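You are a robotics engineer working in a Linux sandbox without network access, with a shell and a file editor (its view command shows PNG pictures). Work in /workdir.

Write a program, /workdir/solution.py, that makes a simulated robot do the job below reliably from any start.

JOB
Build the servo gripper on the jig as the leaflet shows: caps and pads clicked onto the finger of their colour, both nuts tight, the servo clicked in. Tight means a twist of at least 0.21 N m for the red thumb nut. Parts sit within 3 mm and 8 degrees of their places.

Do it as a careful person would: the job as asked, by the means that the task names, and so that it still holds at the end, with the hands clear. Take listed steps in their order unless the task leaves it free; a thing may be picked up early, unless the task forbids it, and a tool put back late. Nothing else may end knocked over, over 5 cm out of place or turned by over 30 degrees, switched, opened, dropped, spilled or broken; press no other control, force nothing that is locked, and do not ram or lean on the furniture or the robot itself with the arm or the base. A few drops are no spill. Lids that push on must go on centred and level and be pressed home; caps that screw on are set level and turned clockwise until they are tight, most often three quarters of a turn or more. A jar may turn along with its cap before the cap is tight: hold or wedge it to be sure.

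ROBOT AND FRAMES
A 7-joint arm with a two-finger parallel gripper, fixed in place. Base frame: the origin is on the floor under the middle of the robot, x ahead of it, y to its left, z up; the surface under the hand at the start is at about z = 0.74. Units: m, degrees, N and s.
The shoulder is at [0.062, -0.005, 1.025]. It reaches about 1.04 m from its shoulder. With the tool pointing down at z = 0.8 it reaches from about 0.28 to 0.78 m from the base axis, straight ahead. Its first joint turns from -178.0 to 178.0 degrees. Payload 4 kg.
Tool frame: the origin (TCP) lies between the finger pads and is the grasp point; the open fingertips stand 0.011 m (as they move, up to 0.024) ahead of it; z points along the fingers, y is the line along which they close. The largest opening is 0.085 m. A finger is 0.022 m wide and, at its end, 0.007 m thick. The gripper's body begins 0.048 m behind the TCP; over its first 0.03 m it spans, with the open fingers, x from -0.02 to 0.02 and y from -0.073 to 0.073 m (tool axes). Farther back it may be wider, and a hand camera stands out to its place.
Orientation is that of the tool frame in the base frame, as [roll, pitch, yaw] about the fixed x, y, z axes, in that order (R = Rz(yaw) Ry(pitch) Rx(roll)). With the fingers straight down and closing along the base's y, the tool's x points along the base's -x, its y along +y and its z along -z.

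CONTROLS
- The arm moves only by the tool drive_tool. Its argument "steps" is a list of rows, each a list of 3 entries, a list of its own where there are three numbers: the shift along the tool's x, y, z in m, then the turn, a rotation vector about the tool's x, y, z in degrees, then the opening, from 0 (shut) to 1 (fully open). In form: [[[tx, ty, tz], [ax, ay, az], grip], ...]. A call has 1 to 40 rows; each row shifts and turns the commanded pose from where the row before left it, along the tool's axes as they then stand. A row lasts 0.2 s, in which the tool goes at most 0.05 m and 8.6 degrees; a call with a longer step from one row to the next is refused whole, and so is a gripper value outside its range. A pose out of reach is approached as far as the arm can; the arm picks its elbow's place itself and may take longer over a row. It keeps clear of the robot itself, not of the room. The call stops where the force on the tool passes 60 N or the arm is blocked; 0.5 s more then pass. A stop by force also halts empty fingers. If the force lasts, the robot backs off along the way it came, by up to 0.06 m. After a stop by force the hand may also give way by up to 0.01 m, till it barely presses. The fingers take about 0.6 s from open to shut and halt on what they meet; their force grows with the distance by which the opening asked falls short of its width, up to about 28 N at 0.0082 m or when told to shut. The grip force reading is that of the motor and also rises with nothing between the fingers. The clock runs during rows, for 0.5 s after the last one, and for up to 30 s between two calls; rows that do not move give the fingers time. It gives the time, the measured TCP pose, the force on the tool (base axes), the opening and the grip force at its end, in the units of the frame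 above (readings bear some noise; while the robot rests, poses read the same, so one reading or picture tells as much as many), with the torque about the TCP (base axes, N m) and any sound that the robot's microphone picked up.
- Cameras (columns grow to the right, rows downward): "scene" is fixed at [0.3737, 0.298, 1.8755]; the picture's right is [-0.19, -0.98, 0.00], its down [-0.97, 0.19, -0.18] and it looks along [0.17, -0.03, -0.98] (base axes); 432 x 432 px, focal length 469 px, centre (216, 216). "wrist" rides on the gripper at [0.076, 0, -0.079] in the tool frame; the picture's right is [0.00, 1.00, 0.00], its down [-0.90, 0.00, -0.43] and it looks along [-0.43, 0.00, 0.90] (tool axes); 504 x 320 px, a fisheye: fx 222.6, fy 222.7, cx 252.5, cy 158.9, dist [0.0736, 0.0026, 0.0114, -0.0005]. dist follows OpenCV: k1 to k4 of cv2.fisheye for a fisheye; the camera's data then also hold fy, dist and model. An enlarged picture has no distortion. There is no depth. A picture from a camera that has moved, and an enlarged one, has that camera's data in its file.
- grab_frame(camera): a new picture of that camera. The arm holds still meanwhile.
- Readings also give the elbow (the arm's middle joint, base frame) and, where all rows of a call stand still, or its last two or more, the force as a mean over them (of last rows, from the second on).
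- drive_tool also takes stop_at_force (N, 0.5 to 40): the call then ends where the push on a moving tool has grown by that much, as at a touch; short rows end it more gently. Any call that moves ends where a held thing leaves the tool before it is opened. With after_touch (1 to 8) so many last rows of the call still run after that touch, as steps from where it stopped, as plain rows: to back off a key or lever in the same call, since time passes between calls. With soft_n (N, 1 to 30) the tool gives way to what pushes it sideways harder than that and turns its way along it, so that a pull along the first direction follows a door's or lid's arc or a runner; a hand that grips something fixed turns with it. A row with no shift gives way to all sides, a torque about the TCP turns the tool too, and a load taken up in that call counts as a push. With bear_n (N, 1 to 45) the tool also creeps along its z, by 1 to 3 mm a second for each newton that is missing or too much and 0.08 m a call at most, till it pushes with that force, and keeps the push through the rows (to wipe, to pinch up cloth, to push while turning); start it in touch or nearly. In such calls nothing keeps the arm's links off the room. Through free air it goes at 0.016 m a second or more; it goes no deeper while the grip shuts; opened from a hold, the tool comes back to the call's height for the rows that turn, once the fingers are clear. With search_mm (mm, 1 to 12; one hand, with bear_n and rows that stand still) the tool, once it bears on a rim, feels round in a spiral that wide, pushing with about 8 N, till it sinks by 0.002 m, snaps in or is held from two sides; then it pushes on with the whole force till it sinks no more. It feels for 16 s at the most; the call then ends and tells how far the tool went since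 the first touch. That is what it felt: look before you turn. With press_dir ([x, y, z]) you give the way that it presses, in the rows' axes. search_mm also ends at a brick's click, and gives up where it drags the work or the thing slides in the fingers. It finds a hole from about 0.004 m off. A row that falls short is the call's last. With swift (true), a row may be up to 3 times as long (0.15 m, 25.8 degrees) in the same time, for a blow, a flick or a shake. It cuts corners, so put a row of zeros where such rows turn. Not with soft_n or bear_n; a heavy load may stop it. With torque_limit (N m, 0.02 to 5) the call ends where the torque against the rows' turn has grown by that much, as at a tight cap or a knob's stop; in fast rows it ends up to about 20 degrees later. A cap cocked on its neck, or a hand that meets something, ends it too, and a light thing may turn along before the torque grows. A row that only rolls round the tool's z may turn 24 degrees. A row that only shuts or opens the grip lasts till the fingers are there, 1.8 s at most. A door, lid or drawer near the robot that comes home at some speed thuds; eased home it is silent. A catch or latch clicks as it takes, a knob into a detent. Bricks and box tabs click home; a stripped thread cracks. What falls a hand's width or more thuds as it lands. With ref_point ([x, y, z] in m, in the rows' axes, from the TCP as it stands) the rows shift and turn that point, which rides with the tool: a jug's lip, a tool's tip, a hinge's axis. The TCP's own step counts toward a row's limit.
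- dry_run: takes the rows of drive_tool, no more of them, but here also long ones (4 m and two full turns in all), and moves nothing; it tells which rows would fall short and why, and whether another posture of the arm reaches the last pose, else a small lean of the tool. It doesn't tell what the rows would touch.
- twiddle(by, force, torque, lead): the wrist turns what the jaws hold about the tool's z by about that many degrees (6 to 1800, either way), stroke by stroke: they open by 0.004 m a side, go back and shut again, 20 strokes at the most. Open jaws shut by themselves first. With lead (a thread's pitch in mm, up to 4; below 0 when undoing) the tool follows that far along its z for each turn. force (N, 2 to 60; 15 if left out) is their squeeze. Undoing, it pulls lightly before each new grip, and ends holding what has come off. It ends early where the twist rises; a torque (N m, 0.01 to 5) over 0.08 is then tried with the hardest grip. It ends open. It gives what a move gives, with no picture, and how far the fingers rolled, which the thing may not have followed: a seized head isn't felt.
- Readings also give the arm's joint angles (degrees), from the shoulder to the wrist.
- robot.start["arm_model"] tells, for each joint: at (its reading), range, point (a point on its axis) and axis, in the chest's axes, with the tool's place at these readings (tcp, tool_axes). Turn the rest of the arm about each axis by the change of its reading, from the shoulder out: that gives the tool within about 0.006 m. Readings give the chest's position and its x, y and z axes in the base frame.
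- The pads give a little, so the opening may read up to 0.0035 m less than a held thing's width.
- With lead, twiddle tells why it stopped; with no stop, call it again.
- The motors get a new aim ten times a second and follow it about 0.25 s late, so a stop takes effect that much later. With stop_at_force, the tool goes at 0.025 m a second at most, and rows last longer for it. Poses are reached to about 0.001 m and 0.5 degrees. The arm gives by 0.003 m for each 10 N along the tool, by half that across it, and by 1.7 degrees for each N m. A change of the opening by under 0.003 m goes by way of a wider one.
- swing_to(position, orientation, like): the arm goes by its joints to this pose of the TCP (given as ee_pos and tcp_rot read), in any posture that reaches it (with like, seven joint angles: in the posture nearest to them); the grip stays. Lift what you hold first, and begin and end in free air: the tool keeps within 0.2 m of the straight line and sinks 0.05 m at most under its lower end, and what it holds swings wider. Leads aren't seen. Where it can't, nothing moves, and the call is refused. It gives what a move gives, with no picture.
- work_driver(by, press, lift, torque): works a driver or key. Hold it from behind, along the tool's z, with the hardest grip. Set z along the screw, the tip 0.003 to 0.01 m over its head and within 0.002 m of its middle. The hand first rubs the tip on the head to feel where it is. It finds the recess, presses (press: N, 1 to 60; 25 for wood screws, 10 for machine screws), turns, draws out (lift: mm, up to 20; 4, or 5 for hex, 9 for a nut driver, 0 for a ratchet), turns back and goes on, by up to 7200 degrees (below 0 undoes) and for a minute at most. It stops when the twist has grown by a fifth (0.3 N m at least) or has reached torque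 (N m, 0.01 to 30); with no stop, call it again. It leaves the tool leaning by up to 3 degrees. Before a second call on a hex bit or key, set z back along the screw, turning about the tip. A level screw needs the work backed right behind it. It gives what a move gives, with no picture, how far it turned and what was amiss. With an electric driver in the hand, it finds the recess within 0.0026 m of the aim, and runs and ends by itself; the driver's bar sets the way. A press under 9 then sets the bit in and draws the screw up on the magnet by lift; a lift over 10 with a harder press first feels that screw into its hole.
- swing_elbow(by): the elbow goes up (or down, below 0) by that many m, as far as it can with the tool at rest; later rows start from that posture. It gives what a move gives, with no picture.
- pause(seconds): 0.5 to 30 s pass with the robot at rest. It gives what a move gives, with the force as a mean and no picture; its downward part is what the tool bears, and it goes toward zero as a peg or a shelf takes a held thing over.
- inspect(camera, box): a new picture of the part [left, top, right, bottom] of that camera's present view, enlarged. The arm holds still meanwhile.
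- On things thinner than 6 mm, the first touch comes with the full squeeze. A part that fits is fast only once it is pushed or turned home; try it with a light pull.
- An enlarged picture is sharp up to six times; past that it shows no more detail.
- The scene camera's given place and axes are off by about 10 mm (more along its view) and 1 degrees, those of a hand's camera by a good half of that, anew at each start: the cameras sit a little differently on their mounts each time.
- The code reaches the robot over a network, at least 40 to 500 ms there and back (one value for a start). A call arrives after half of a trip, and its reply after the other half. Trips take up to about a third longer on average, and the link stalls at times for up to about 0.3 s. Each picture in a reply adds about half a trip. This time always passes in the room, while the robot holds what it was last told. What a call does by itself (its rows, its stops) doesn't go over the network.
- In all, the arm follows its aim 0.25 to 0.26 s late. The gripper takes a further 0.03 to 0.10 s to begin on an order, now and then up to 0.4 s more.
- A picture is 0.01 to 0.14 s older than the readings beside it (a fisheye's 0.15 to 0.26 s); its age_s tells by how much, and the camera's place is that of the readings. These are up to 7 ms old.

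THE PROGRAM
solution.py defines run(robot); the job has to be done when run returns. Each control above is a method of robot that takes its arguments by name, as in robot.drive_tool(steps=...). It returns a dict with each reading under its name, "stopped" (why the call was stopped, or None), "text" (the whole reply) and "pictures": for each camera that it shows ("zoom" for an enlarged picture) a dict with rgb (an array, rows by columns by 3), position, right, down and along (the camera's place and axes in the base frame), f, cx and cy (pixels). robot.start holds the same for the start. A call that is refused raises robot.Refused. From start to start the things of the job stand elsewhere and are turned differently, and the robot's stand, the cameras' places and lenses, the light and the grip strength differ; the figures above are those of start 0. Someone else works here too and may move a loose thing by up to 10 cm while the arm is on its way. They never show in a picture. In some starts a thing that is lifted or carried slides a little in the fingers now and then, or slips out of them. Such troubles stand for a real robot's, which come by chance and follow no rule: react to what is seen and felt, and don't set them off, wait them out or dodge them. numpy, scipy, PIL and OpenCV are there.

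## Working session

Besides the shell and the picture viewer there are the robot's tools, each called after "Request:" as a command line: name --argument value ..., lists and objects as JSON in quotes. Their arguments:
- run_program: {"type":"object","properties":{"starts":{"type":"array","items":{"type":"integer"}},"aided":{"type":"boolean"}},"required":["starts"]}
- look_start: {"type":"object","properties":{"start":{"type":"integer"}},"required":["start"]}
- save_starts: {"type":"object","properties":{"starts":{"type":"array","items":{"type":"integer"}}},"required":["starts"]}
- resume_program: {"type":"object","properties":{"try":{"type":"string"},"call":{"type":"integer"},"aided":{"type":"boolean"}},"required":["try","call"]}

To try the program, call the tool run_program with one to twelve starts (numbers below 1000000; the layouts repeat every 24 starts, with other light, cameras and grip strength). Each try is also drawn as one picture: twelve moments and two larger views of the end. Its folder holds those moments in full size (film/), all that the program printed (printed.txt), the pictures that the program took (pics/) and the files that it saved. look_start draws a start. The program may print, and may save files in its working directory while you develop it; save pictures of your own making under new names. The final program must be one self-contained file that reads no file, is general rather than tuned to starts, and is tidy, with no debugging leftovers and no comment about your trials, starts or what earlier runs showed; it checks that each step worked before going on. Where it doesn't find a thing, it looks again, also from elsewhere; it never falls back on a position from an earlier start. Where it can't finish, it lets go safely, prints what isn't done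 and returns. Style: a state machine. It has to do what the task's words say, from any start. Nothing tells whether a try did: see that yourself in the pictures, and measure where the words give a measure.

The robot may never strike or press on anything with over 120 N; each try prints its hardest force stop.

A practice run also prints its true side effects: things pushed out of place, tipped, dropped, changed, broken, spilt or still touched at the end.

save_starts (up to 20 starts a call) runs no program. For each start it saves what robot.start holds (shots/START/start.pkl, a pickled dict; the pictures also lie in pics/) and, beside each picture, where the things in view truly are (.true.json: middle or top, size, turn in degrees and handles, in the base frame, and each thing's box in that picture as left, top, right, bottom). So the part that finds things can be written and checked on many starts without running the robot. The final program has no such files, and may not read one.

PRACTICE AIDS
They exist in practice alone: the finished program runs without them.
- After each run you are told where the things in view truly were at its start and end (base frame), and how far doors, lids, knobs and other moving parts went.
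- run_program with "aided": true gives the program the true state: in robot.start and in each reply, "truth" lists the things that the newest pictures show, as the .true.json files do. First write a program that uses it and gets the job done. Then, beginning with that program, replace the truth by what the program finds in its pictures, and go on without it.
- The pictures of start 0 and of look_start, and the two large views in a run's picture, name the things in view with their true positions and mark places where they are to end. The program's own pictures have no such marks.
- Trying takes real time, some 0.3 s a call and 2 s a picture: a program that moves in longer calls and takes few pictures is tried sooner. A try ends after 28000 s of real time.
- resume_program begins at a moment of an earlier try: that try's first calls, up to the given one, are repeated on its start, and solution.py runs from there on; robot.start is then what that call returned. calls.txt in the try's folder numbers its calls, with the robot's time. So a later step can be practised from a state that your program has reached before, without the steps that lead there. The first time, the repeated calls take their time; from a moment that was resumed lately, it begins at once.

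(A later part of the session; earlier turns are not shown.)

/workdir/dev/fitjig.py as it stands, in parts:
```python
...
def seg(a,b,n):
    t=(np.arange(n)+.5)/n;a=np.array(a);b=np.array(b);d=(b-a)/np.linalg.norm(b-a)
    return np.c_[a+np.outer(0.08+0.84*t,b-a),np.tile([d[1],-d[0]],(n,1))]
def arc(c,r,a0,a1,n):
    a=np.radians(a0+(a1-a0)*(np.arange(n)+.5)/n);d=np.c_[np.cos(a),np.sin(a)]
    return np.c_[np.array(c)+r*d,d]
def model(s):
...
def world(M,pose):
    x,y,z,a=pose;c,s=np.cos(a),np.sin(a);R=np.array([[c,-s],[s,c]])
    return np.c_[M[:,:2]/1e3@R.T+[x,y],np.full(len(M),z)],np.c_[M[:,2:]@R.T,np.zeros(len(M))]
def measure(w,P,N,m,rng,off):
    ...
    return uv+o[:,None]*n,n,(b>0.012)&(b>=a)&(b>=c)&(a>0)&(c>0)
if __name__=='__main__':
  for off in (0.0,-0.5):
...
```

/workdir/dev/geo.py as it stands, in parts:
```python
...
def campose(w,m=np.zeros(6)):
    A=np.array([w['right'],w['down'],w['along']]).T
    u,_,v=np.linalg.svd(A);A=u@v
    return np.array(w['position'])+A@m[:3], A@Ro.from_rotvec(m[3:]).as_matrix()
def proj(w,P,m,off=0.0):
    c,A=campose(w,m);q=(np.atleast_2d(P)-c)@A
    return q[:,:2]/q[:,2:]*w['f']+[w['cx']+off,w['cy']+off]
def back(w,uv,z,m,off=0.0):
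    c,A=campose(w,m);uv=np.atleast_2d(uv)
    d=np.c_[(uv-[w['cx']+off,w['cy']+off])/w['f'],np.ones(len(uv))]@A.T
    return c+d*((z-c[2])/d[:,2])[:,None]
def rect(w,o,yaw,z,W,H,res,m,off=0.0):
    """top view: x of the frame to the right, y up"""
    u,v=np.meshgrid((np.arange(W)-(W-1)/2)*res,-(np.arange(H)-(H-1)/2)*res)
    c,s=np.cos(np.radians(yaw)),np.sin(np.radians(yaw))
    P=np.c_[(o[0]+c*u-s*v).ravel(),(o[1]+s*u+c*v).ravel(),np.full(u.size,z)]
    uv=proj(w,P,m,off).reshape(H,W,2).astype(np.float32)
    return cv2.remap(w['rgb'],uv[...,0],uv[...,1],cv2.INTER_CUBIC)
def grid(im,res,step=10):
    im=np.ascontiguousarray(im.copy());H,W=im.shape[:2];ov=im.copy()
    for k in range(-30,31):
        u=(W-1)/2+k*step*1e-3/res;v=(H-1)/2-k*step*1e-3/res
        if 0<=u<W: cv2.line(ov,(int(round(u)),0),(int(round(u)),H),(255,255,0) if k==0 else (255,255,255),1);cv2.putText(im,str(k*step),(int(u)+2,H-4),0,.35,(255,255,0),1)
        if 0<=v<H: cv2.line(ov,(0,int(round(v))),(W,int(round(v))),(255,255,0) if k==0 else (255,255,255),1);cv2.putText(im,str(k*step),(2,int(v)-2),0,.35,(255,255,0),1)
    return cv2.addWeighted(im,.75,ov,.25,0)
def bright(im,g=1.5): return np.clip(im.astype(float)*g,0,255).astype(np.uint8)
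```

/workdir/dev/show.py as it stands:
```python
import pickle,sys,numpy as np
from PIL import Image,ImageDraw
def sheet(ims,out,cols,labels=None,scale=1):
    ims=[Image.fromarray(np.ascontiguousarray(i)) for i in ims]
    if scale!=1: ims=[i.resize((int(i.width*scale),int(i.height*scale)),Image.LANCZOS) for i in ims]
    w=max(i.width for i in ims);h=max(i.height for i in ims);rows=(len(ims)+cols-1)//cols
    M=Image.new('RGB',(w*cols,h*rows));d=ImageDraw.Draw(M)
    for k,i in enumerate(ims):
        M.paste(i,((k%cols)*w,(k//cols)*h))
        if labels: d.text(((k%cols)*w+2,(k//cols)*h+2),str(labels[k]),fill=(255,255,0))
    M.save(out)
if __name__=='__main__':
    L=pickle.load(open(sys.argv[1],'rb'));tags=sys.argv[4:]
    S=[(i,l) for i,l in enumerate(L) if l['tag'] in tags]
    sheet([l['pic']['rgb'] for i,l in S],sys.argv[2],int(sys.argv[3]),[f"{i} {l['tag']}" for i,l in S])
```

View /workdir/tmp/a.png

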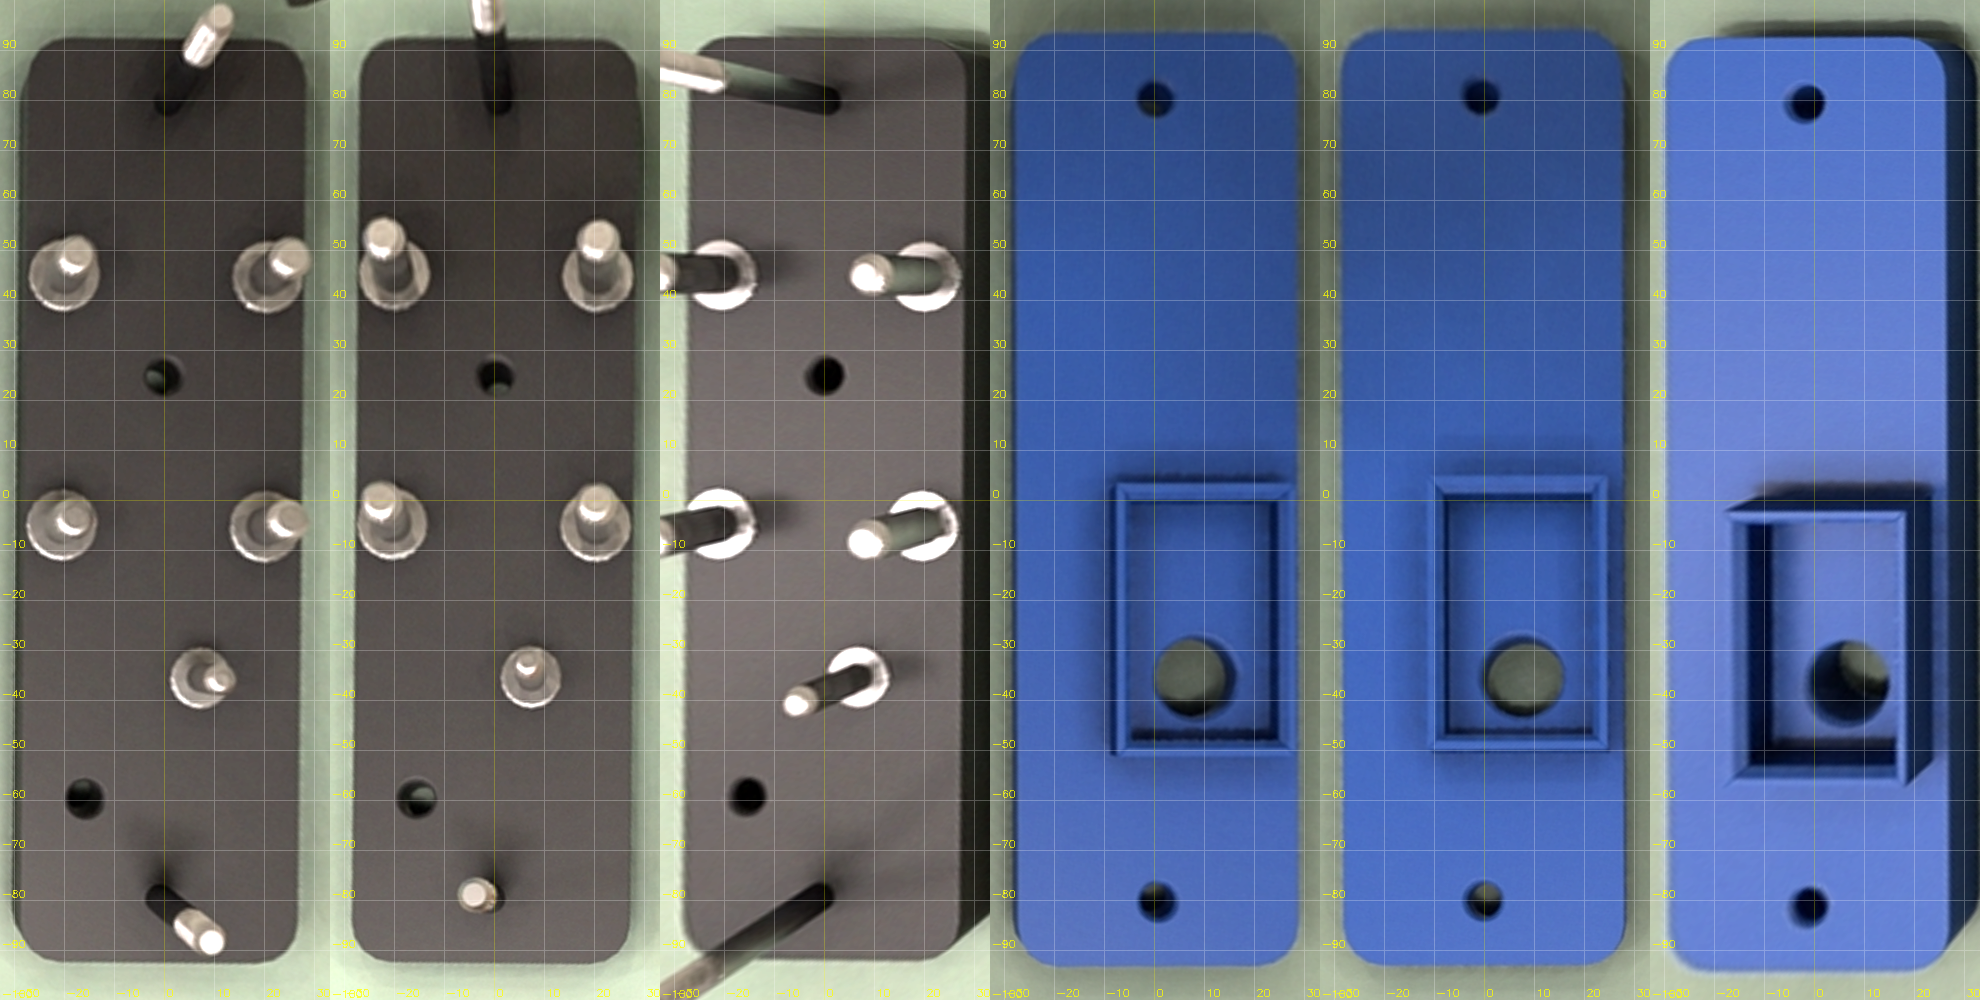

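View /workdir/tmp/b.png

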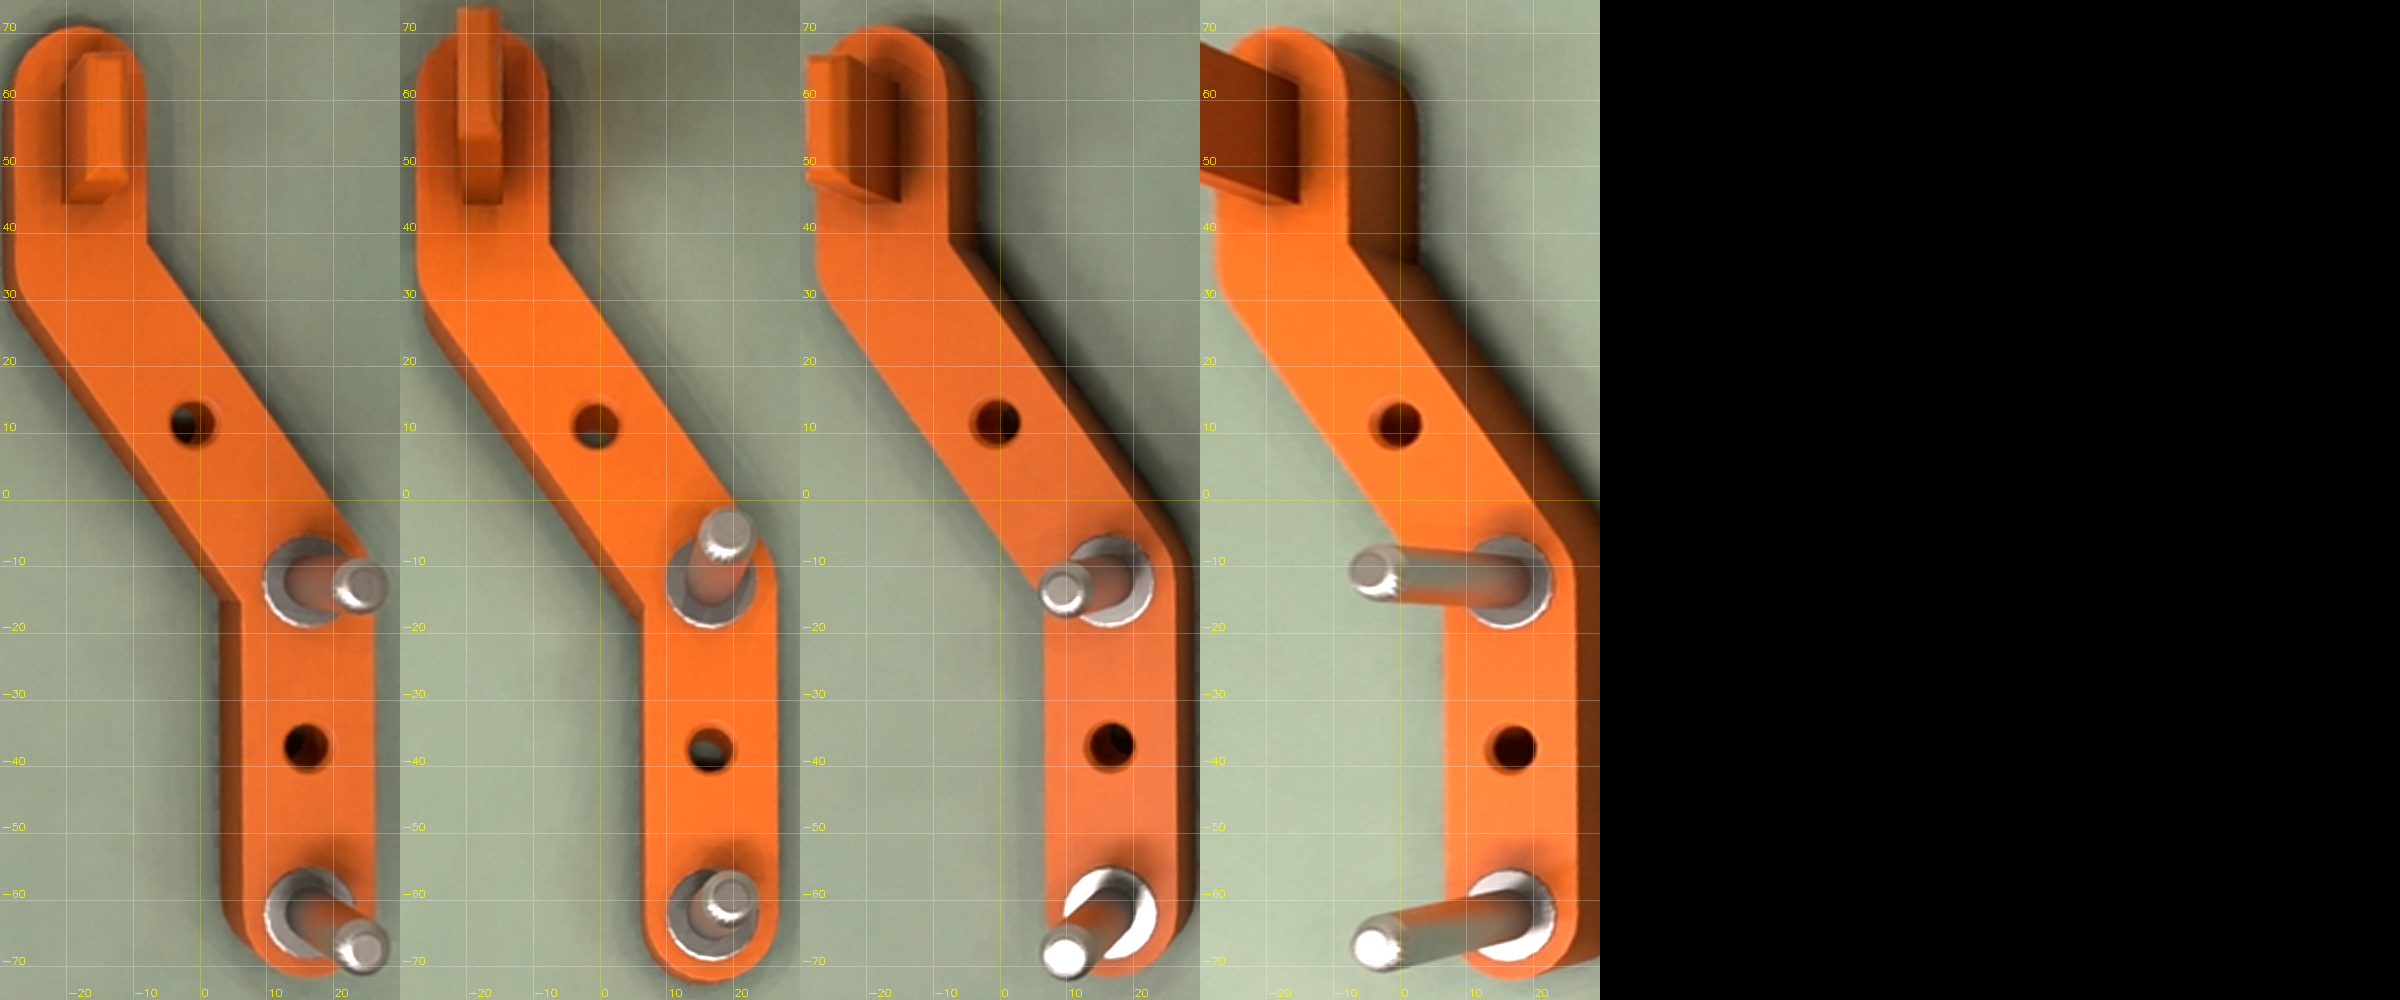

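```bash
cd /workdir/dev; python3 - <<'EOF'
from geo import *
L=pickle.load(open('../runs/003_start0/log.pkl','rb'))
a,b,c=L[7]['pic'],L[8]['pic'],L[9]['pic']
def cmp(lo,hi):
    k=hi['f']/lo['f']
    g=cv2.GaussianBlur(cv2.cvtColor(hi['rgb'],cv2.COLOR_RGB2GRAY).astype(np.float32),(0,0),k*.6)
    l=cv2.cvtColor(lo['rgb'],cv2.COLOR_RGB2GRAY).astype(np.float32)
    W=np.array([[1/k,0,lo['cx']-hi['cx']/k],[0,1/k,lo['cy']-hi['cy']/k]],np.float32)
    _,W2=cv2.findTransformECC(g,l,W.copy(),cv2.MOTION_AFFINE,(3,200,1e-7),None,1)
    p=np.array([252,252,1]);print(k,(W2-W)@p/(1-1/k),np.diag(W2)*k)
cmp(a,b);cmp(c,a)
L=pickle.load(open('../runs/004_start0/log.pkl','rb'))
m,pose,s,off=pickle.load(open('cal0_-0.5.pkl','rb'))
ims=[grid(bright(rect(L[i]['pic'],(0.719,0.017),7,0.7498,1000,680,0.0001,m,off)),0.0001,5) for i in (18,19)]
ims+=[grid(bright(rect(L[i]['pic'],(0.73,0.421),-143,0.7498,1000,680,0.0001,m,off)),0.0001,5) for i in (71,72)]
sheet(ims,'../tmp/a.png',2)
EOF
```

```text
2.888766519823789 [-0.2704 -0.0335] [0.9999 1.0038]
3.091063829787234 [-0.3006 -0.407 ] [1.0005 1.0017]
```

View /workdir/tmp/a.png

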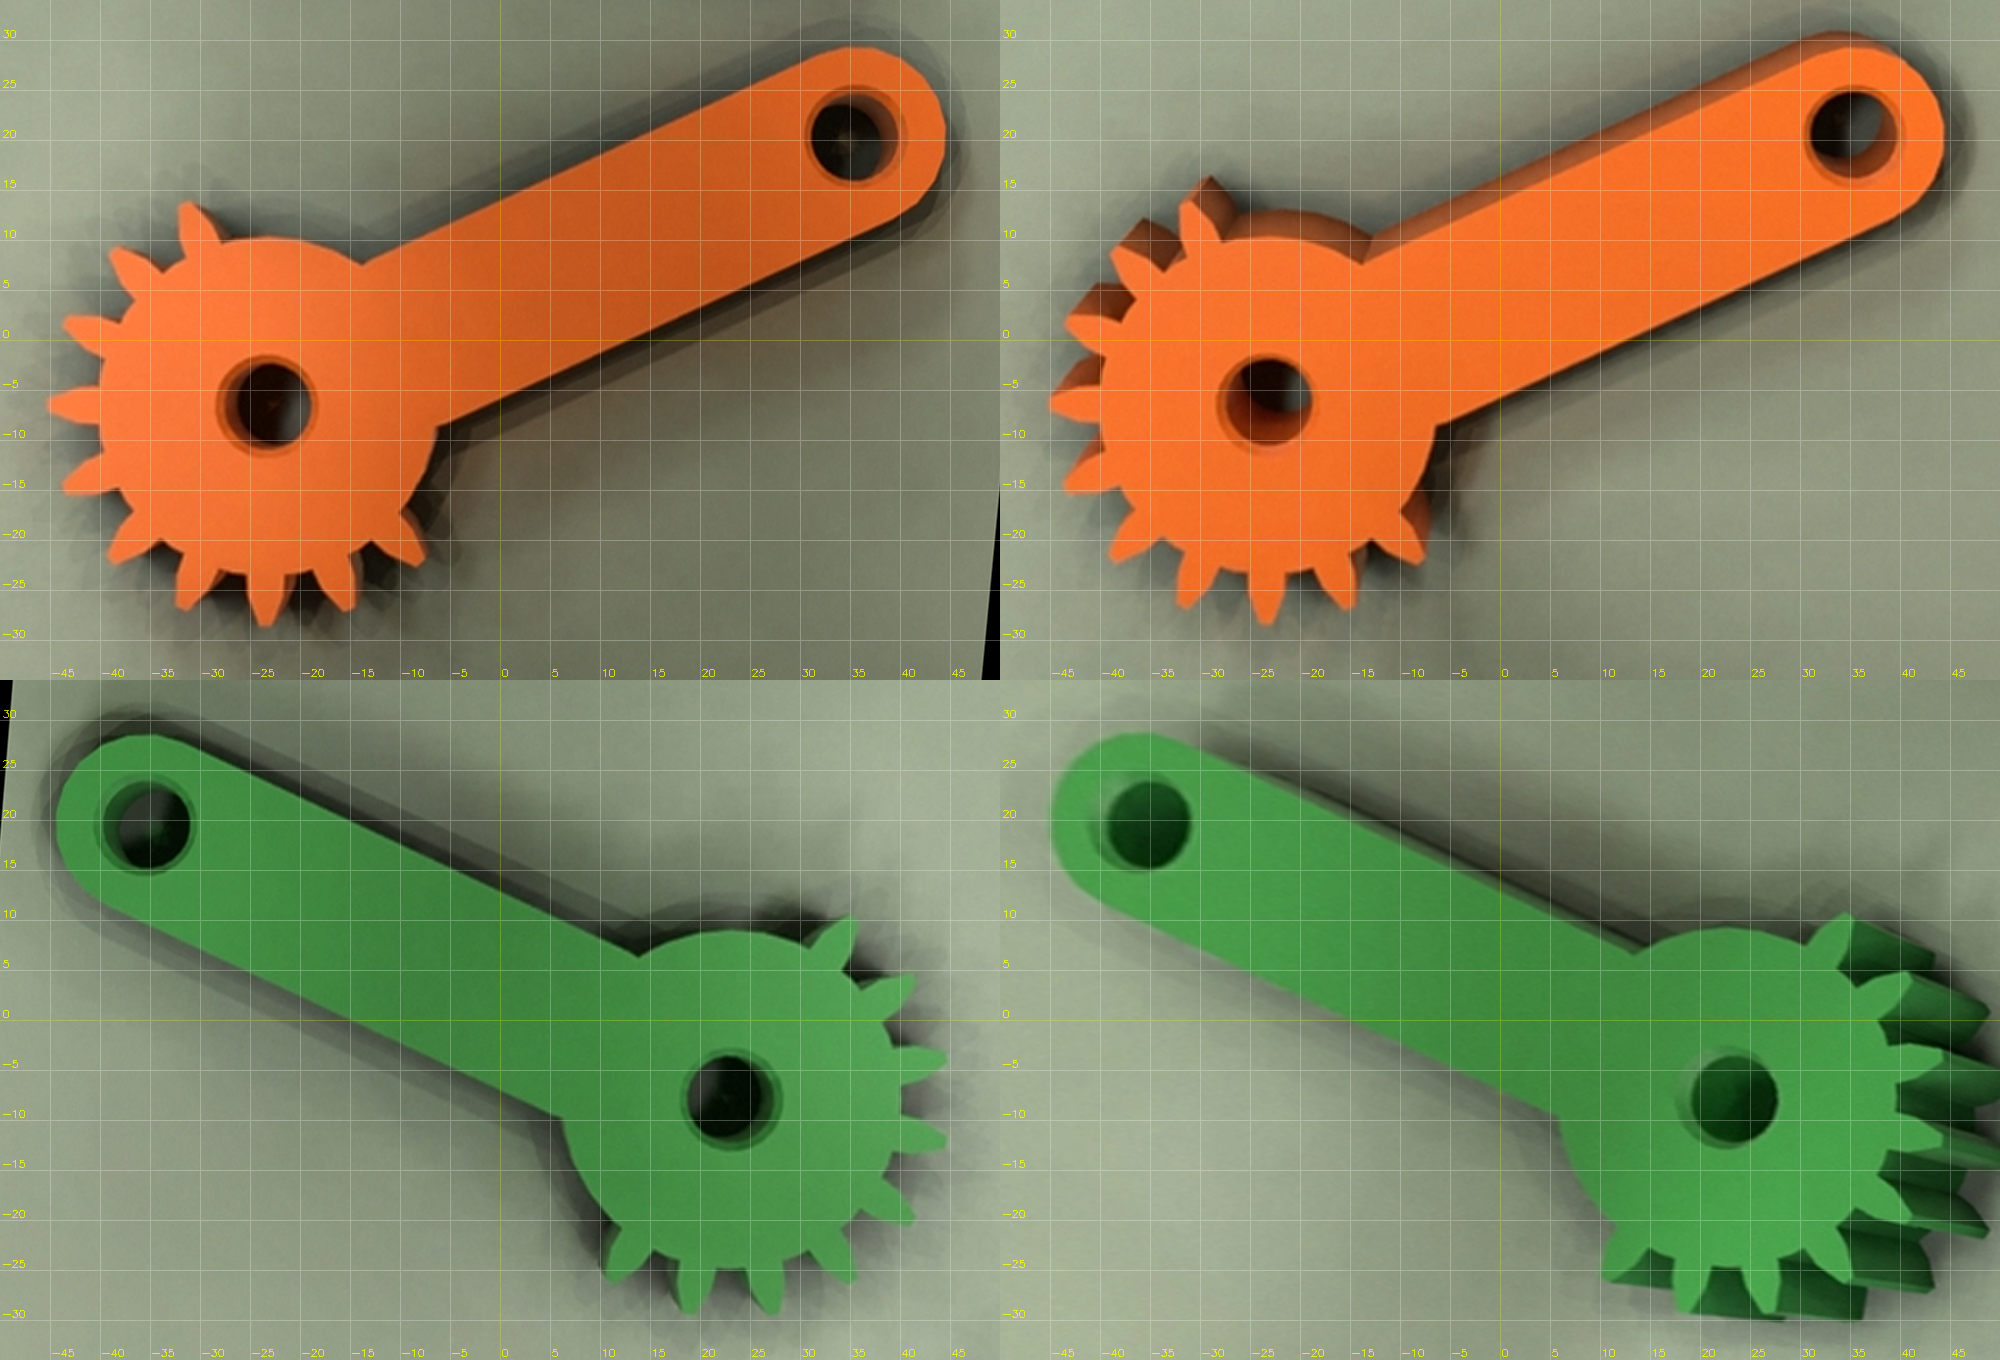

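```bash
cd /workdir/dev; cat > ringfit.py <<'EOF'
from geo import *
from scipy.ndimage import map_coordinates,gaussian_filter1d
from fitjig import seg,arc
def circ(x,y,r,n=48): return arc((x,y),r,0,360,n)
def rrect(x,y,a,b,r,n=20):
    o=[seg((a,-b+r),(a,b-r),n),seg((a-r,b),(-a+r,b),n),seg((-a,b-r),(-a,-b+r),n),seg((-a+r,-b),(a-r,-b),n)]
    if r>2: o+=[arc((a-r,b-r),r,0,90,5),arc((-a+r,b-r),r,90,180,5),arc((-a+r,-b+r),r,180,270,5),arc((a-r,-b+r),r,270,360,5)]
    return np.vstack(o)+[x,y,0,0]
def place(M,z,pose):
    x,y,a=pose;c,s=np.cos(np.radians(a)),np.sin(np.radians(a));R=np.array([[c,-s],[s,c]])
    return np.c_[M[:,:2]/1e3@R.T+[x/1e3,y/1e3],np.full(len(M),0.74+z/1e3)],np.c_[M[:,2:]@R.T,np.zeros(len(M))]
def edges(w,P,N,m,rmm,off=-0.5):
    uv=proj(w,P,m,off);T=np.c_[-N[:,1],N[:,0],N[:,2]];t=proj(w,P+1e-4*T,m,off)-uv;t/=np.linalg.norm(t,axis=1)[:,None];n=np.c_[t[:,1],-t[:,0]]
    c,A=campose(w,m);k=w['f']/np.median((P-c)@A[:,2])/1e3
    rng=max(1.5,rmm*k);s=np.arange(-rng-3,rng+3.01,.25);q=uv[:,None]+s[None,:,None]*n[:,None]
    pr=np.stack([map_coordinates(w['rgb'][...,j].astype(float),[q[...,1],q[...,0]],order=1,cval=np.nan) for j in range(3)],-1)
    d=np.linalg.norm(gaussian_filter1d(pr,3,axis=1,order=1),axis=2)[:,12:-12]*4;s=s[12:-12];d=np.nan_to_num(d,nan=0)
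    i=np.clip(d.argmax(1),1,len(s)-2);r=np.arange(len(i));a,b,c=d[r,i-1],d[r,i],d[r,i+1]
    return uv+(s[i]+.25*np.clip(.5*(a-c)/(a-2*b+c-1e-12),-1,1))[:,None]*n,n/k,(b>2)&(b>=a)&(b>=c)
def fit(name,views,fn,x0,m,rs=(1.5,1,.6,.4,.4),far=False):
    x=np.array(x0,float)
    for r in rs:
        P,N=fn(x);D=[edges(w,P,N,m,r) for w in views]
        if far: D=[(d[0],d[1],d[2]&(((P-campose(w,m)[0])*N).sum(1)>-0.005)) for d,w in zip(D,views)]
        def res(y): 
            P,N=fn(y);return np.concatenate([((proj(w,P,m,-.5)-d[0])*d[1]).sum(1)[d[2]] for w,d in zip(views,D)]+[(y-x)*1e-2])
        sol=least_squares(res,x,loss='cauchy',f_scale=r/3);x=sol.x
    print(name,np.round(x,2),'n',len(sol.fun),'med',round(float(np.median(np.abs(sol.fun))),3));return x
if __name__=='__main__':
    L=pickle.load(open('../runs/004_start0/log.pkl','rb'));m,jp,s,off=pickle.load(open('cal0_-0.5.pkl','rb'))
    V=lambda t:[l['pic'] for l in L if l['tag']==t]
    x=fit('palm xyaw z a b r',V('palm'),lambda x:place(rrect(0,0,*x[4:7]),x[3],x[:3]),[524,331,-77,9.5,28,93,8],m);pp=x[:3]
    for c in[(20.4,-5,7),(-20.4,-5,7),(20.4,45,7),(-20.4,45,7),(7.3,-35.5,6),(0,25,4),(-15.5,-59.5,4)]:
        fit('  ring',V('palm'),lambda x:place(circ(*x[:3]),x[3],pp),[*c,10],m)
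    for c in[(20.4,-5,4,19),(-20.4,-5,4,19),(20.4,45,4,19),(-20.4,45,4,19),(7.3,-35.5,3,19),(0,80,3,37),(0,-80,3,37)]:
        fit('  pin',V('palm'),lambda x:place(circ(*x[:3]),x[3],pp),c,m,far=True)
    x=fit('cover',V('cover'),lambda x:place(rrect(0,0,*x[4:7]),x[3],x[:3]),[565,437,-85,7.5,28,93,8],m);pp=x[:3]
    for c in[(0,80,3.7),(0,-80,3.7),(7.3,-35.5,8)]: fit('  ring',V('cover'),lambda x:place(circ(*x[:3]),x[3],pp),[*c,7.5],m)
    fit('  pocket out',V('cover'),lambda x:place(rrect(*x[:4],0),x[4],pp),[7.3,-23,17.5,26.5,14],m,far=True)
    fit('  pocket floor',V('cover'),lambda x:place(rrect(*x[:4],0),x[4],pp),[7.3,-23,14.7,23.6,8],m,far=True)
    def fing(x):
        K=np.array([[0,0],[0,50],[-x[4],x[5]],[-x[4],x[6]]]);f=[];fr=x[7]
        for i,n in enumerate((20,24,10)):
            d=K[i+1]-K[i];d/=np.linalg.norm(d);nn=np.array([d[1],-d[0]])*fr
            f+=[seg(K[i]+nn,K[i+1]+nn,n),seg(K[i+1]-nn,K[i]-nn,n)]
        return place(np.vstack(f+[arc(K[0],fr,180,360,12),arc(K[3],fr,0,180,12)])+[17,-62,0,0],x[3],x[:3])
    x=fit('finger',V('ofinger'),fing,[503,-3,-93,9.7,34,98,124,10],m);pp=x[:3]
    for c in[(17,-62,7,10),(17,-12,7,10),(17,-37,3.6,9.5),(0,12,3.6,9.5)]: fit('  ring',V('ofinger'),lambda x:place(circ(*x[:3]),x[3],pp),c,m)
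    for c in[(17,-62,4,27),(17,-12,4,27)]: fit('  pin',V('ofinger'),lambda x:place(circ(*x[:3]),x[3],pp),c,m,far=True)
    fit('  tab',V('ofinger'),lambda x:place(rrect(*x[:4],0),x[4],pp),[-17,54,3,9,23],m,far=True)
    x=fit('link',V('link'),lambda x:place(rrect(0,0,x[4],x[5],x[5]-.01),x[3],x[:3]),[650,-93,-99,10,41.5,9],m);pp=x[:3]
    for c in[(32.5,0,4.4,9.3),(-32.5,0,4.4,9.3)]: fit('  ring',V('link'),lambda x:place(circ(*x[:3]),x[3],pp),c,m)
    fit('spacer',V('spacer'),lambda x:place(circ(*x[:3]),x[3],(0,0,0)),[610,-32,8,12],m)
    fit(' hole',V('spacer'),lambda x:place(circ(*x[:3]),x[3],(0,0,0)),[610,-32,4,12],m)
    fit('cap',V('cap'),lambda x:place(circ(*x[:3]),x[3],(0,0,0)),[451,-105,8,13],m,far=True)
    fit('hub',V('pinion'),lambda x:place(circ(*x[:3]),x[3],(0,0,0)),[535,-206,7,19],m)
    x=fit('pad',V('pad'),lambda x:place(rrect(0,0,*x[4:6],0),x[3],x[:3]),[464,250,-45,21,8,14],m)
    jp=(jp[0]*1e3,jp[1]*1e3,np.degrees(jp[3]))
    print(jp)
    fit('jig plate',V('jig'),lambda x:place(rrect(*x[:4],0),x[4],jp),[0,1,103.5,133,7.7],m,far=True,rs=(4,2,1,.6))
    w=V('nut')[0];print(back(w,[[305,255]],0.754,m,-.5));w=V('servo')[0];print(back(w,[[280,244],[272,128],[378,256],[200,440],[95,332]],0.774,m,-.5))
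EOF
python3 ringfit.py
```

```text
palm xyaw z a b r [523.88 331.33 -77.49   9.79  27.79  92.64   8.3 ] n 550 med 0.137
  ring [20.23 -5.23  7.01 10.48] n 262 med 0.134
  ring [-20.34  -5.2    7.03  10.44] n 264 med 0.113
  ring [20.36 44.6   7.03 10.44] n 265 med 0.12
  ring [-20.27  44.57   7.04  10.49] n 259 med 0.098
  ring [  7.64 -35.5    5.96  10.41] n 273 med 0.137
  ring [-0.18 24.57  3.73  9.47] n 283 med 0.161
  ring [-15.1  -59.99   3.77   9.51] n 282 med 0.133
  pin [20.64 -4.84  3.5  20.62] n 145 med 0.154
  pin [-20.22  -4.57   3.52  20.37] n 147 med 0.15
  pin [20.43 45.2   3.57 20.52] n 143 med 0.183
  pin [-20.26  45.19   3.46  20.45] n 140 med 0.128
  pin [  7.77 -34.8    2.74  20.27] n 135 med 0.152
  pin [-0.02 79.78  2.86 36.72] n 112 med 0.098
  pin [  0.06 -79.77   2.03  38.19] n 129 med 0.088
cover [564.77 436.96 -84.82   7.67  27.87  92.62   8.18] n 588 med 0.105
  ring [-0.05 79.61  3.5   7.25] n 290 med 0.11
  ring [ -0.12 -79.91   3.69   7.3 ] n 285 med 0.136
  ring [  7.66 -35.36   8.15   7.13] n 282 med 0.153
  pocket out [  8.06 -23.69  17.22  25.48  13.64] n 220 med 0.042
  pocket floor [  7.67 -22.5   15.7   24.02   6.45] n 216 med 0.114
finger [502.76  -2.23 -92.55   9.93  33.64  97.66 123.51   9.94] n 759 med 0.073
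  ring [ 16.86 -61.99   6.78  10.18] n 236 med 0.135
  ring [ 17.1  -12.13   6.88  10.45] n 243 med 0.142
  ring [ 17.01 -37.1    3.3    9.3 ] n 273 med 0.076
  ring [ 0.14 11.76  3.32  9.31] n 273 med 0.093
  pin [ 17.16 -61.42   3.43  26.79] n 123 med 0.084
  pin [ 16.93 -11.67   3.4   27.07] n 151 med 0.132
  tab [-16.56  29.43   2.92  33.05  24.21] n 159 med 0.1
link [650.   -92.27 -99.46   9.6   41.21   8.94] n 577 med 0.106
  ring [32.37 -0.03  4.38  8.95] n 264 med 0.091
  ring [-32.32  -0.01   4.37   8.98] n 256 med 0.091
spacer [610.01 -31.19   7.87  11.91] n 283 med 0.074
 hole [610.28 -31.13   3.69  11.75] n 247 med 0.112
cap [ 451.02 -104.44    7.84   12.06] n 151 med 0.077
hub [ 534.87 -205.32    6.9    18.86] n 288 med 0.056
pad [463.72 250.3  -44.97  20.71   7.76  13.79] n 484 med 0.071
(np.float64(614.1605091081157), np.float64(170.0229844253799), np.float64(-90.08830090434736))
jig plate [ -0.1    1.13 104.49 134.46   6.49] n 484 med 0.107
[[ 0.5514 -0.1471  0.754 ]]
[[ 0.7195 -0.0675  0.774 ]
 [ 0.7366 -0.0675  0.774 ]
 [ 0.7161 -0.0843  0.774 ]
 [ 0.6878 -0.05    0.774 ]
 [ 0.7083 -0.0333  0.774 ]]
```

```bash
cd /workdir/dev; cat > bundle.py <<'EOF'
from ringfit import *
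import fitjig as fj
L=pickle.load(open('../runs/004_start0/log.pkl','rb'));m,jp,s,off=pickle.load(open('cal0_-0.5.pkl','rb'))
I=lambda t:[i for i,l in enumerate(L) if l['tag']==t]
def st(*ms): return np.vstack([np.c_[M,np.full(len(M),z)] for M,z in ms])
K=np.array([[0,0],[0,50],[-34,98],[-34,124]],float);f=[]
for i,n in enumerate((20,24,10)):
    d=K[i+1]-K[i];d/=np.linalg.norm(d);nn=np.array([d[1],-d[0]])*10
    f+=[seg(K[i]+nn,K[i+1]+nn,n),seg(K[i+1]-nn,K[i]-nn,n)]
F=np.vstack(f+[arc(K[0],10,180,360,12),arc(K[3],10,0,180,12)])+[17,-62,0,0]
objs=[('palm',st((rrect(0,0,28,93,8),10)),[523.88,331.33,-77.49]),('ofinger',st((F,10)),[502.76,-2.23,-92.55]),('gfinger',st((F*[-1,1,-1,1],10)),[612,562,-94]),
 ('link',st((rrect(0,0,41.5,9,8.99),10)),[650,-92.27,-99.46]),('spacer',st((circ(0,0,8),12)),[610,-31.2,0]),('pinion',st((circ(0,0,7),19)),[534.87,-205.32,0]),('cover',st((rrect(0,0,28,93,8),8)),[564.77,436.96,-84.82])]
S=np.array([30,-124,66,10,79.3,-6.5,43.5,45.3,91.5,117.5,12]);S=S+[0,29,29,0,0,29,29,0,29,29,0]
jp=jp.copy();jp[0]-=0.029
def pl(M,p,dz,bias):
    P,N=place(M[:,:4],0,p);P[:,2]+=(M[:,4]+dz)/1e3;return P+N*bias/1e3,N
def scaled(w,k): return dict(w,f=w['f']*k)
for freef,freez in((0,0),(0,1),(1,1)):
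  x=np.r_[m,1,0,jp,np.concatenate([o[2]+[0] for o in objs]),S]
  for it,r in enumerate((1.2,.6,.4,.4)):
    def un(x): return x[:6],(x[6] if freef else 1),x[7],x[8:12],x[12:12+4*len(objs)].reshape(-1,4),x[-11:]
    mm,k,b,j,op,ss=un(x)
    D=[(n,i,edges(scaled(L[i]['pic'],k),*pl(o[1],op[n,:3],op[n,3]*freez,b),mm,r)) for n,o in enumerate(objs) for i in I(o[0])]
    J=[(i,fj.measure(scaled(L[i]['pic'],k),*fj.world(fj.model(ss),j),mm,2,-.5)) for i in list(range(6))+[6,7,17,23]]
    def res(x,split=False):
        mm,k,b,j,op,ss=un(x)
        r=[((proj(scaled(L[i]['pic'],k),pl(objs[n][1],op[n,:3],op[n,3]*freez,b)[0],mm,-.5)-d[0])*d[1]).sum(1)[d[2]] for n,i,d in D]
        P=fj.world(fj.model(ss),j)[0]
        r+=[((proj(scaled(L[i]['pic'],k),P,mm,-.5)-d[0])*d[1]).sum(1)[d[2]]*.6 for i,d in J]
        if split: return r
        return np.concatenate(r+[[(ss[1]+ss[2])*10,(x[6]-1)*1],op[:,3]*.01,op[:,2]*1e-4])
    sol=least_squares(res,x,loss='cauchy',f_scale=.15,x_scale='jac',max_nfev=15);x=sol.x
  mm,k,b,j,op,ss=un(x);print(freef,freez,'cost',sol.cost,len(sol.fun),mm[:3]*1e3,np.degrees(mm[3:]),k,'bias',b,j,'\n',op,ss)
  print(np.round([np.median(np.abs(r)) for r in res(x,True)],2))
  pickle.dump((mm,k,j,op),open(f'bun_{freef}{freez}.pkl','wb'))
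EOF
python3 bundle.py
```

```text
0 0 cost 29.50667466287775 5447 [  0.0535   6.1204 -14.8021] [-0.0649  0.1205 -0.2909] 1 bias -0.054045616077297826 [ 0.5853  0.17    0.7483 -1.5718] 
 [[ 523.892   331.3483  -77.4579   -0.    ]
 [ 502.6516   -2.3404  -92.6612   -0.    ]
 [ 612.0079  561.9429  -93.9217   -0.    ]
 [ 650.0313  -92.1657  -99.4398    0.    ]
 [ 610.0067  -31.1079  -13.3053    0.    ]
 [ 534.9533 -205.3257    1.05     -0.    ]
 [ 564.7376  436.9473  -84.7928   -0.    ]] [ 29.9575 -94.9898  94.9338  10.1618  79.3605  22.5005  72.491   45.4077 120.6532 146.3737  11.9874]
[0.08 0.08 0.1  0.09 0.27 0.11 0.04 0.11 0.12 0.03 0.08 0.1  0.06 0.08 0.08 0.03 0.06 0.19 0.19 0.18 0.07 0.08 0.08 0.03 0.13 0.06 0.1  0.13 0.03 0.06 0.1  0.06 0.07 0.1  0.15 0.04 0.05 0.21 0.07
 0.19 0.05 0.07 0.08 0.09 0.11 0.08 0.11 0.04]
0 1 cost 27.32834283262843 5450 [  0.0791   6.1309 -14.816 ] [-0.0684  0.115  -0.2829] 1 bias -0.04296965892945447 [ 0.5849  0.17    0.7483 -1.5719] 
 [[ 523.8985  331.3495  -77.4724   -0.0665]
 [ 502.6117   -2.3613  -92.6712    0.1599]
 [ 611.9457  561.8857  -93.9041    0.2364]
 [ 650.0728  -92.1957  -99.449    -0.2086]
 [ 609.9845  -31.133   -20.6377    0.1456]
 [ 534.9402 -205.3303    0.1258    0.0588]
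 [ 564.7696  436.9881  -84.8005   -0.1314]] [ 29.956  -94.5838  95.3462  10.1876  79.3498  22.9142  72.8929  45.4011 121.0492 146.7745  11.9872]
[0.08 0.07 0.11 0.08 0.24 0.14 0.05 0.14 0.08 0.03 0.06 0.05 0.04 0.02 0.07 0.08 0.09 0.19 0.13 0.03 0.06 0.11 0.11 0.03 0.08 0.03 0.09 0.13 0.04 0.05 0.08 0.07 0.11 0.04 0.2  0.04 0.08 0.14 0.07
 0.18 0.05 0.06 0.07 0.1  0.13 0.08 0.1  0.06]
1 1 cost 25.404915499760648 5444 [  0.0826   6.1167 -15.6696] [-0.0666  0.1182 -0.3137] 1.004433247604789 bias -0.03322800768032756 [ 0.586   0.17    0.7481 -1.5712] 
 [[ 523.8776  331.364   -77.4101   -0.1438]
 [ 502.6124   -2.3497  -92.6451    0.1204]
 [ 611.9454  561.9125  -93.8616    0.198 ]
 [ 650.0936  -92.1711  -99.4238   -0.2626]
 [ 610.0062  -31.1159   -4.9359    0.1009]
 [ 534.947  -205.3153   -1.7479    0.0207]
 [ 564.7767  436.9945  -84.7701   -0.1758]] [ 29.9381 -95.6305  94.2201  10.2331  79.2936  21.7847  71.7129  45.3483 119.8747 145.5761  11.9785]
[0.07 0.07 0.1  0.07 0.22 0.15 0.05 0.12 0.09 0.03 0.05 0.06 0.05 0.02 0.08 0.08 0.08 0.16 0.11 0.04 0.04 0.1  0.12 0.05 0.08 0.03 0.15 0.12 0.04 0.05 0.09 0.07 0.11 0.05 0.19 0.05 0.08 0.17 0.07
 0.09 0.05 0.03 0.04 0.13 0.11 0.05 0.06 0.07]
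```

```bash
cd /workdir/dev; cat > t1.py <<'EOF'
from ringfit import *
L=pickle.load(open('../runs/004_start0/log.pkl','rb'));m,k,jp,op=pickle.load(open('bun_11.pkl','rb'))
for l in L: l['pic']['f']*=k
V=lambda t:[l['pic'] for l in L if l['tag']==t]
def nut(x):
    a=np.radians(np.arange(0,360,2.5));r=x[4]+x[5]*np.cos(12*a);dr=-12*x[5]*np.sin(12*a)
    n=np.c_[r*np.cos(a)+dr*np.sin(a),r*np.sin(a)-dr*np.cos(a)];n/=np.linalg.norm(n,axis=1)[:,None]
    return place(np.c_[r*np.cos(a),r*np.sin(a),n],x[3],x[:3])
x=fit('nut hole',V('nut'),lambda x:place(circ(*x[:3]),x[3],(0,0,0)),[551.4,-147.1,3.6,14],m,rs=(2.5,1.5,1,.6,.4))
for a in (0,10,20): xn=fit('nut',V('nut'),nut,[x[0],x[1],a,14,13.5,.5],m)
xh=fit('horn',V('servo'),lambda x:place(circ(*x[:3]),x[3],(0,0,0)),[719.5,-67.5,10,36],m,rs=(2.5,1.5,1,.6,.4))
xs=fit('servo',V('servo'),lambda x:place(rrect(0,0,*x[4:6],0),x[3],x[:3]),[712.2,-58.8,39.5,34,13.5,22.5],m,far=True,rs=(2,1.5,1,.6,.4))
a=np.radians(xs[2]);print('horn in servo',np.array([[np.cos(a),np.sin(a)],[-np.sin(a),np.cos(a)]])@(xh[:2]-xs[:2]))
jj=(jp[0]*1e3,jp[1]*1e3,np.degrees(jp[3]));
ims=[grid(bright(rect(L[30]['pic'],op[5,:2]/1e3,-95,0.750,660,660,0.00005,m,-.5),2),0.00005,2),grid(bright(rect(L[36]['pic'],xn[:2]/1e3,xn[2],0.74+xn[3]/1e3,660,660,0.00005,m,-.5),2),0.00005,2),
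 grid(bright(rect(L[66]['pic'],xs[:2]/1e3,xs[2],0.74+xs[3]/1e3,660,660,0.0001,m,-.5),2),0.0001,5)]
def side(w,o,yaw,W,H,res):
    u,v=np.meshgrid((np.arange(W)-(W-1)/2)*res,-(np.arange(H)-(H-1)/2)*res);c,s=np.cos(np.radians(yaw)),np.sin(np.radians(yaw))
    uv=proj(w,np.c_[(o[0]+c*u).ravel(),(o[1]+s*u).ravel(),(o[2]+v).ravel()],m,-.5).reshape(H,W,2).astype(np.float32)
    return grid(bright(cv2.remap(w['rgb'],uv[...,0],uv[...,1],cv2.INTER_CUBIC),1.8),res,5)
def at(p,xy,z): return place(np.array([[*xy,0,0]],float),z,p)[0][0]
ims+=[side(L[17]['pic'],at(op[1,:3],(-14,54),10),op[1,2]+90,660,660,0.0001),side(L[17]['pic'],at(op[1,:3],(17,-37),10),op[1,2]+90,660,660,0.0001),side(L[11]['pic'],at(op[0,:3],(20.4,20),10),op[0,2]+90,660,660,0.0001)]
sheet(ims,'../tmp/a.png',3)
P=at(jj,(-62.35,95.5+1.4),8);w=L[17]['pic']
for c in [(0,25),(-15,-60),(79.3,47.5),(62.3,96.5)]:
    fit('jigpin',V('jig')+[L[i]['pic'] for i in (6,7,17,23)],lambda x:place(circ(*x[:3]),x[3],jj),[c[0],c[1]-.7,2,15],m,rs=(1.5,1,.6,.6))
EOF
python3 t1.py
```

```text
nut hole [ 551.61 -147.28    3.42   15.7 ] n 267 med 0.064
nut [ 551.64 -147.29   19.16   16.24   13.96   -0.01] n 505 med 0.09
nut [ 551.66 -147.19   -2.57   15.87   14.55    0.58] n 371 med 0.14
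nut [ 551.65 -147.27   19.6    16.27   13.36    0.68] n 864 med 0.061
horn [719.44 -67.33  10.45  38.82] n 284 med 0.07
servo [712.37 -58.83  39.86  34.76  13.76  22.78] n 258 med 0.074
horn in servo [ -0.0189 -11.0569]
jigpin [-0.33 24.66  2.55 14.42] n 300 med 0.178
jigpin [-14.97 -60.8    1.5   15.94] n 400 med 0.165
jigpin [79.41 47.18  2.91 14.58] n 233 med 0.206
jigpin [62.12 95.96  2.82 15.18] n 278 med 0.217
```

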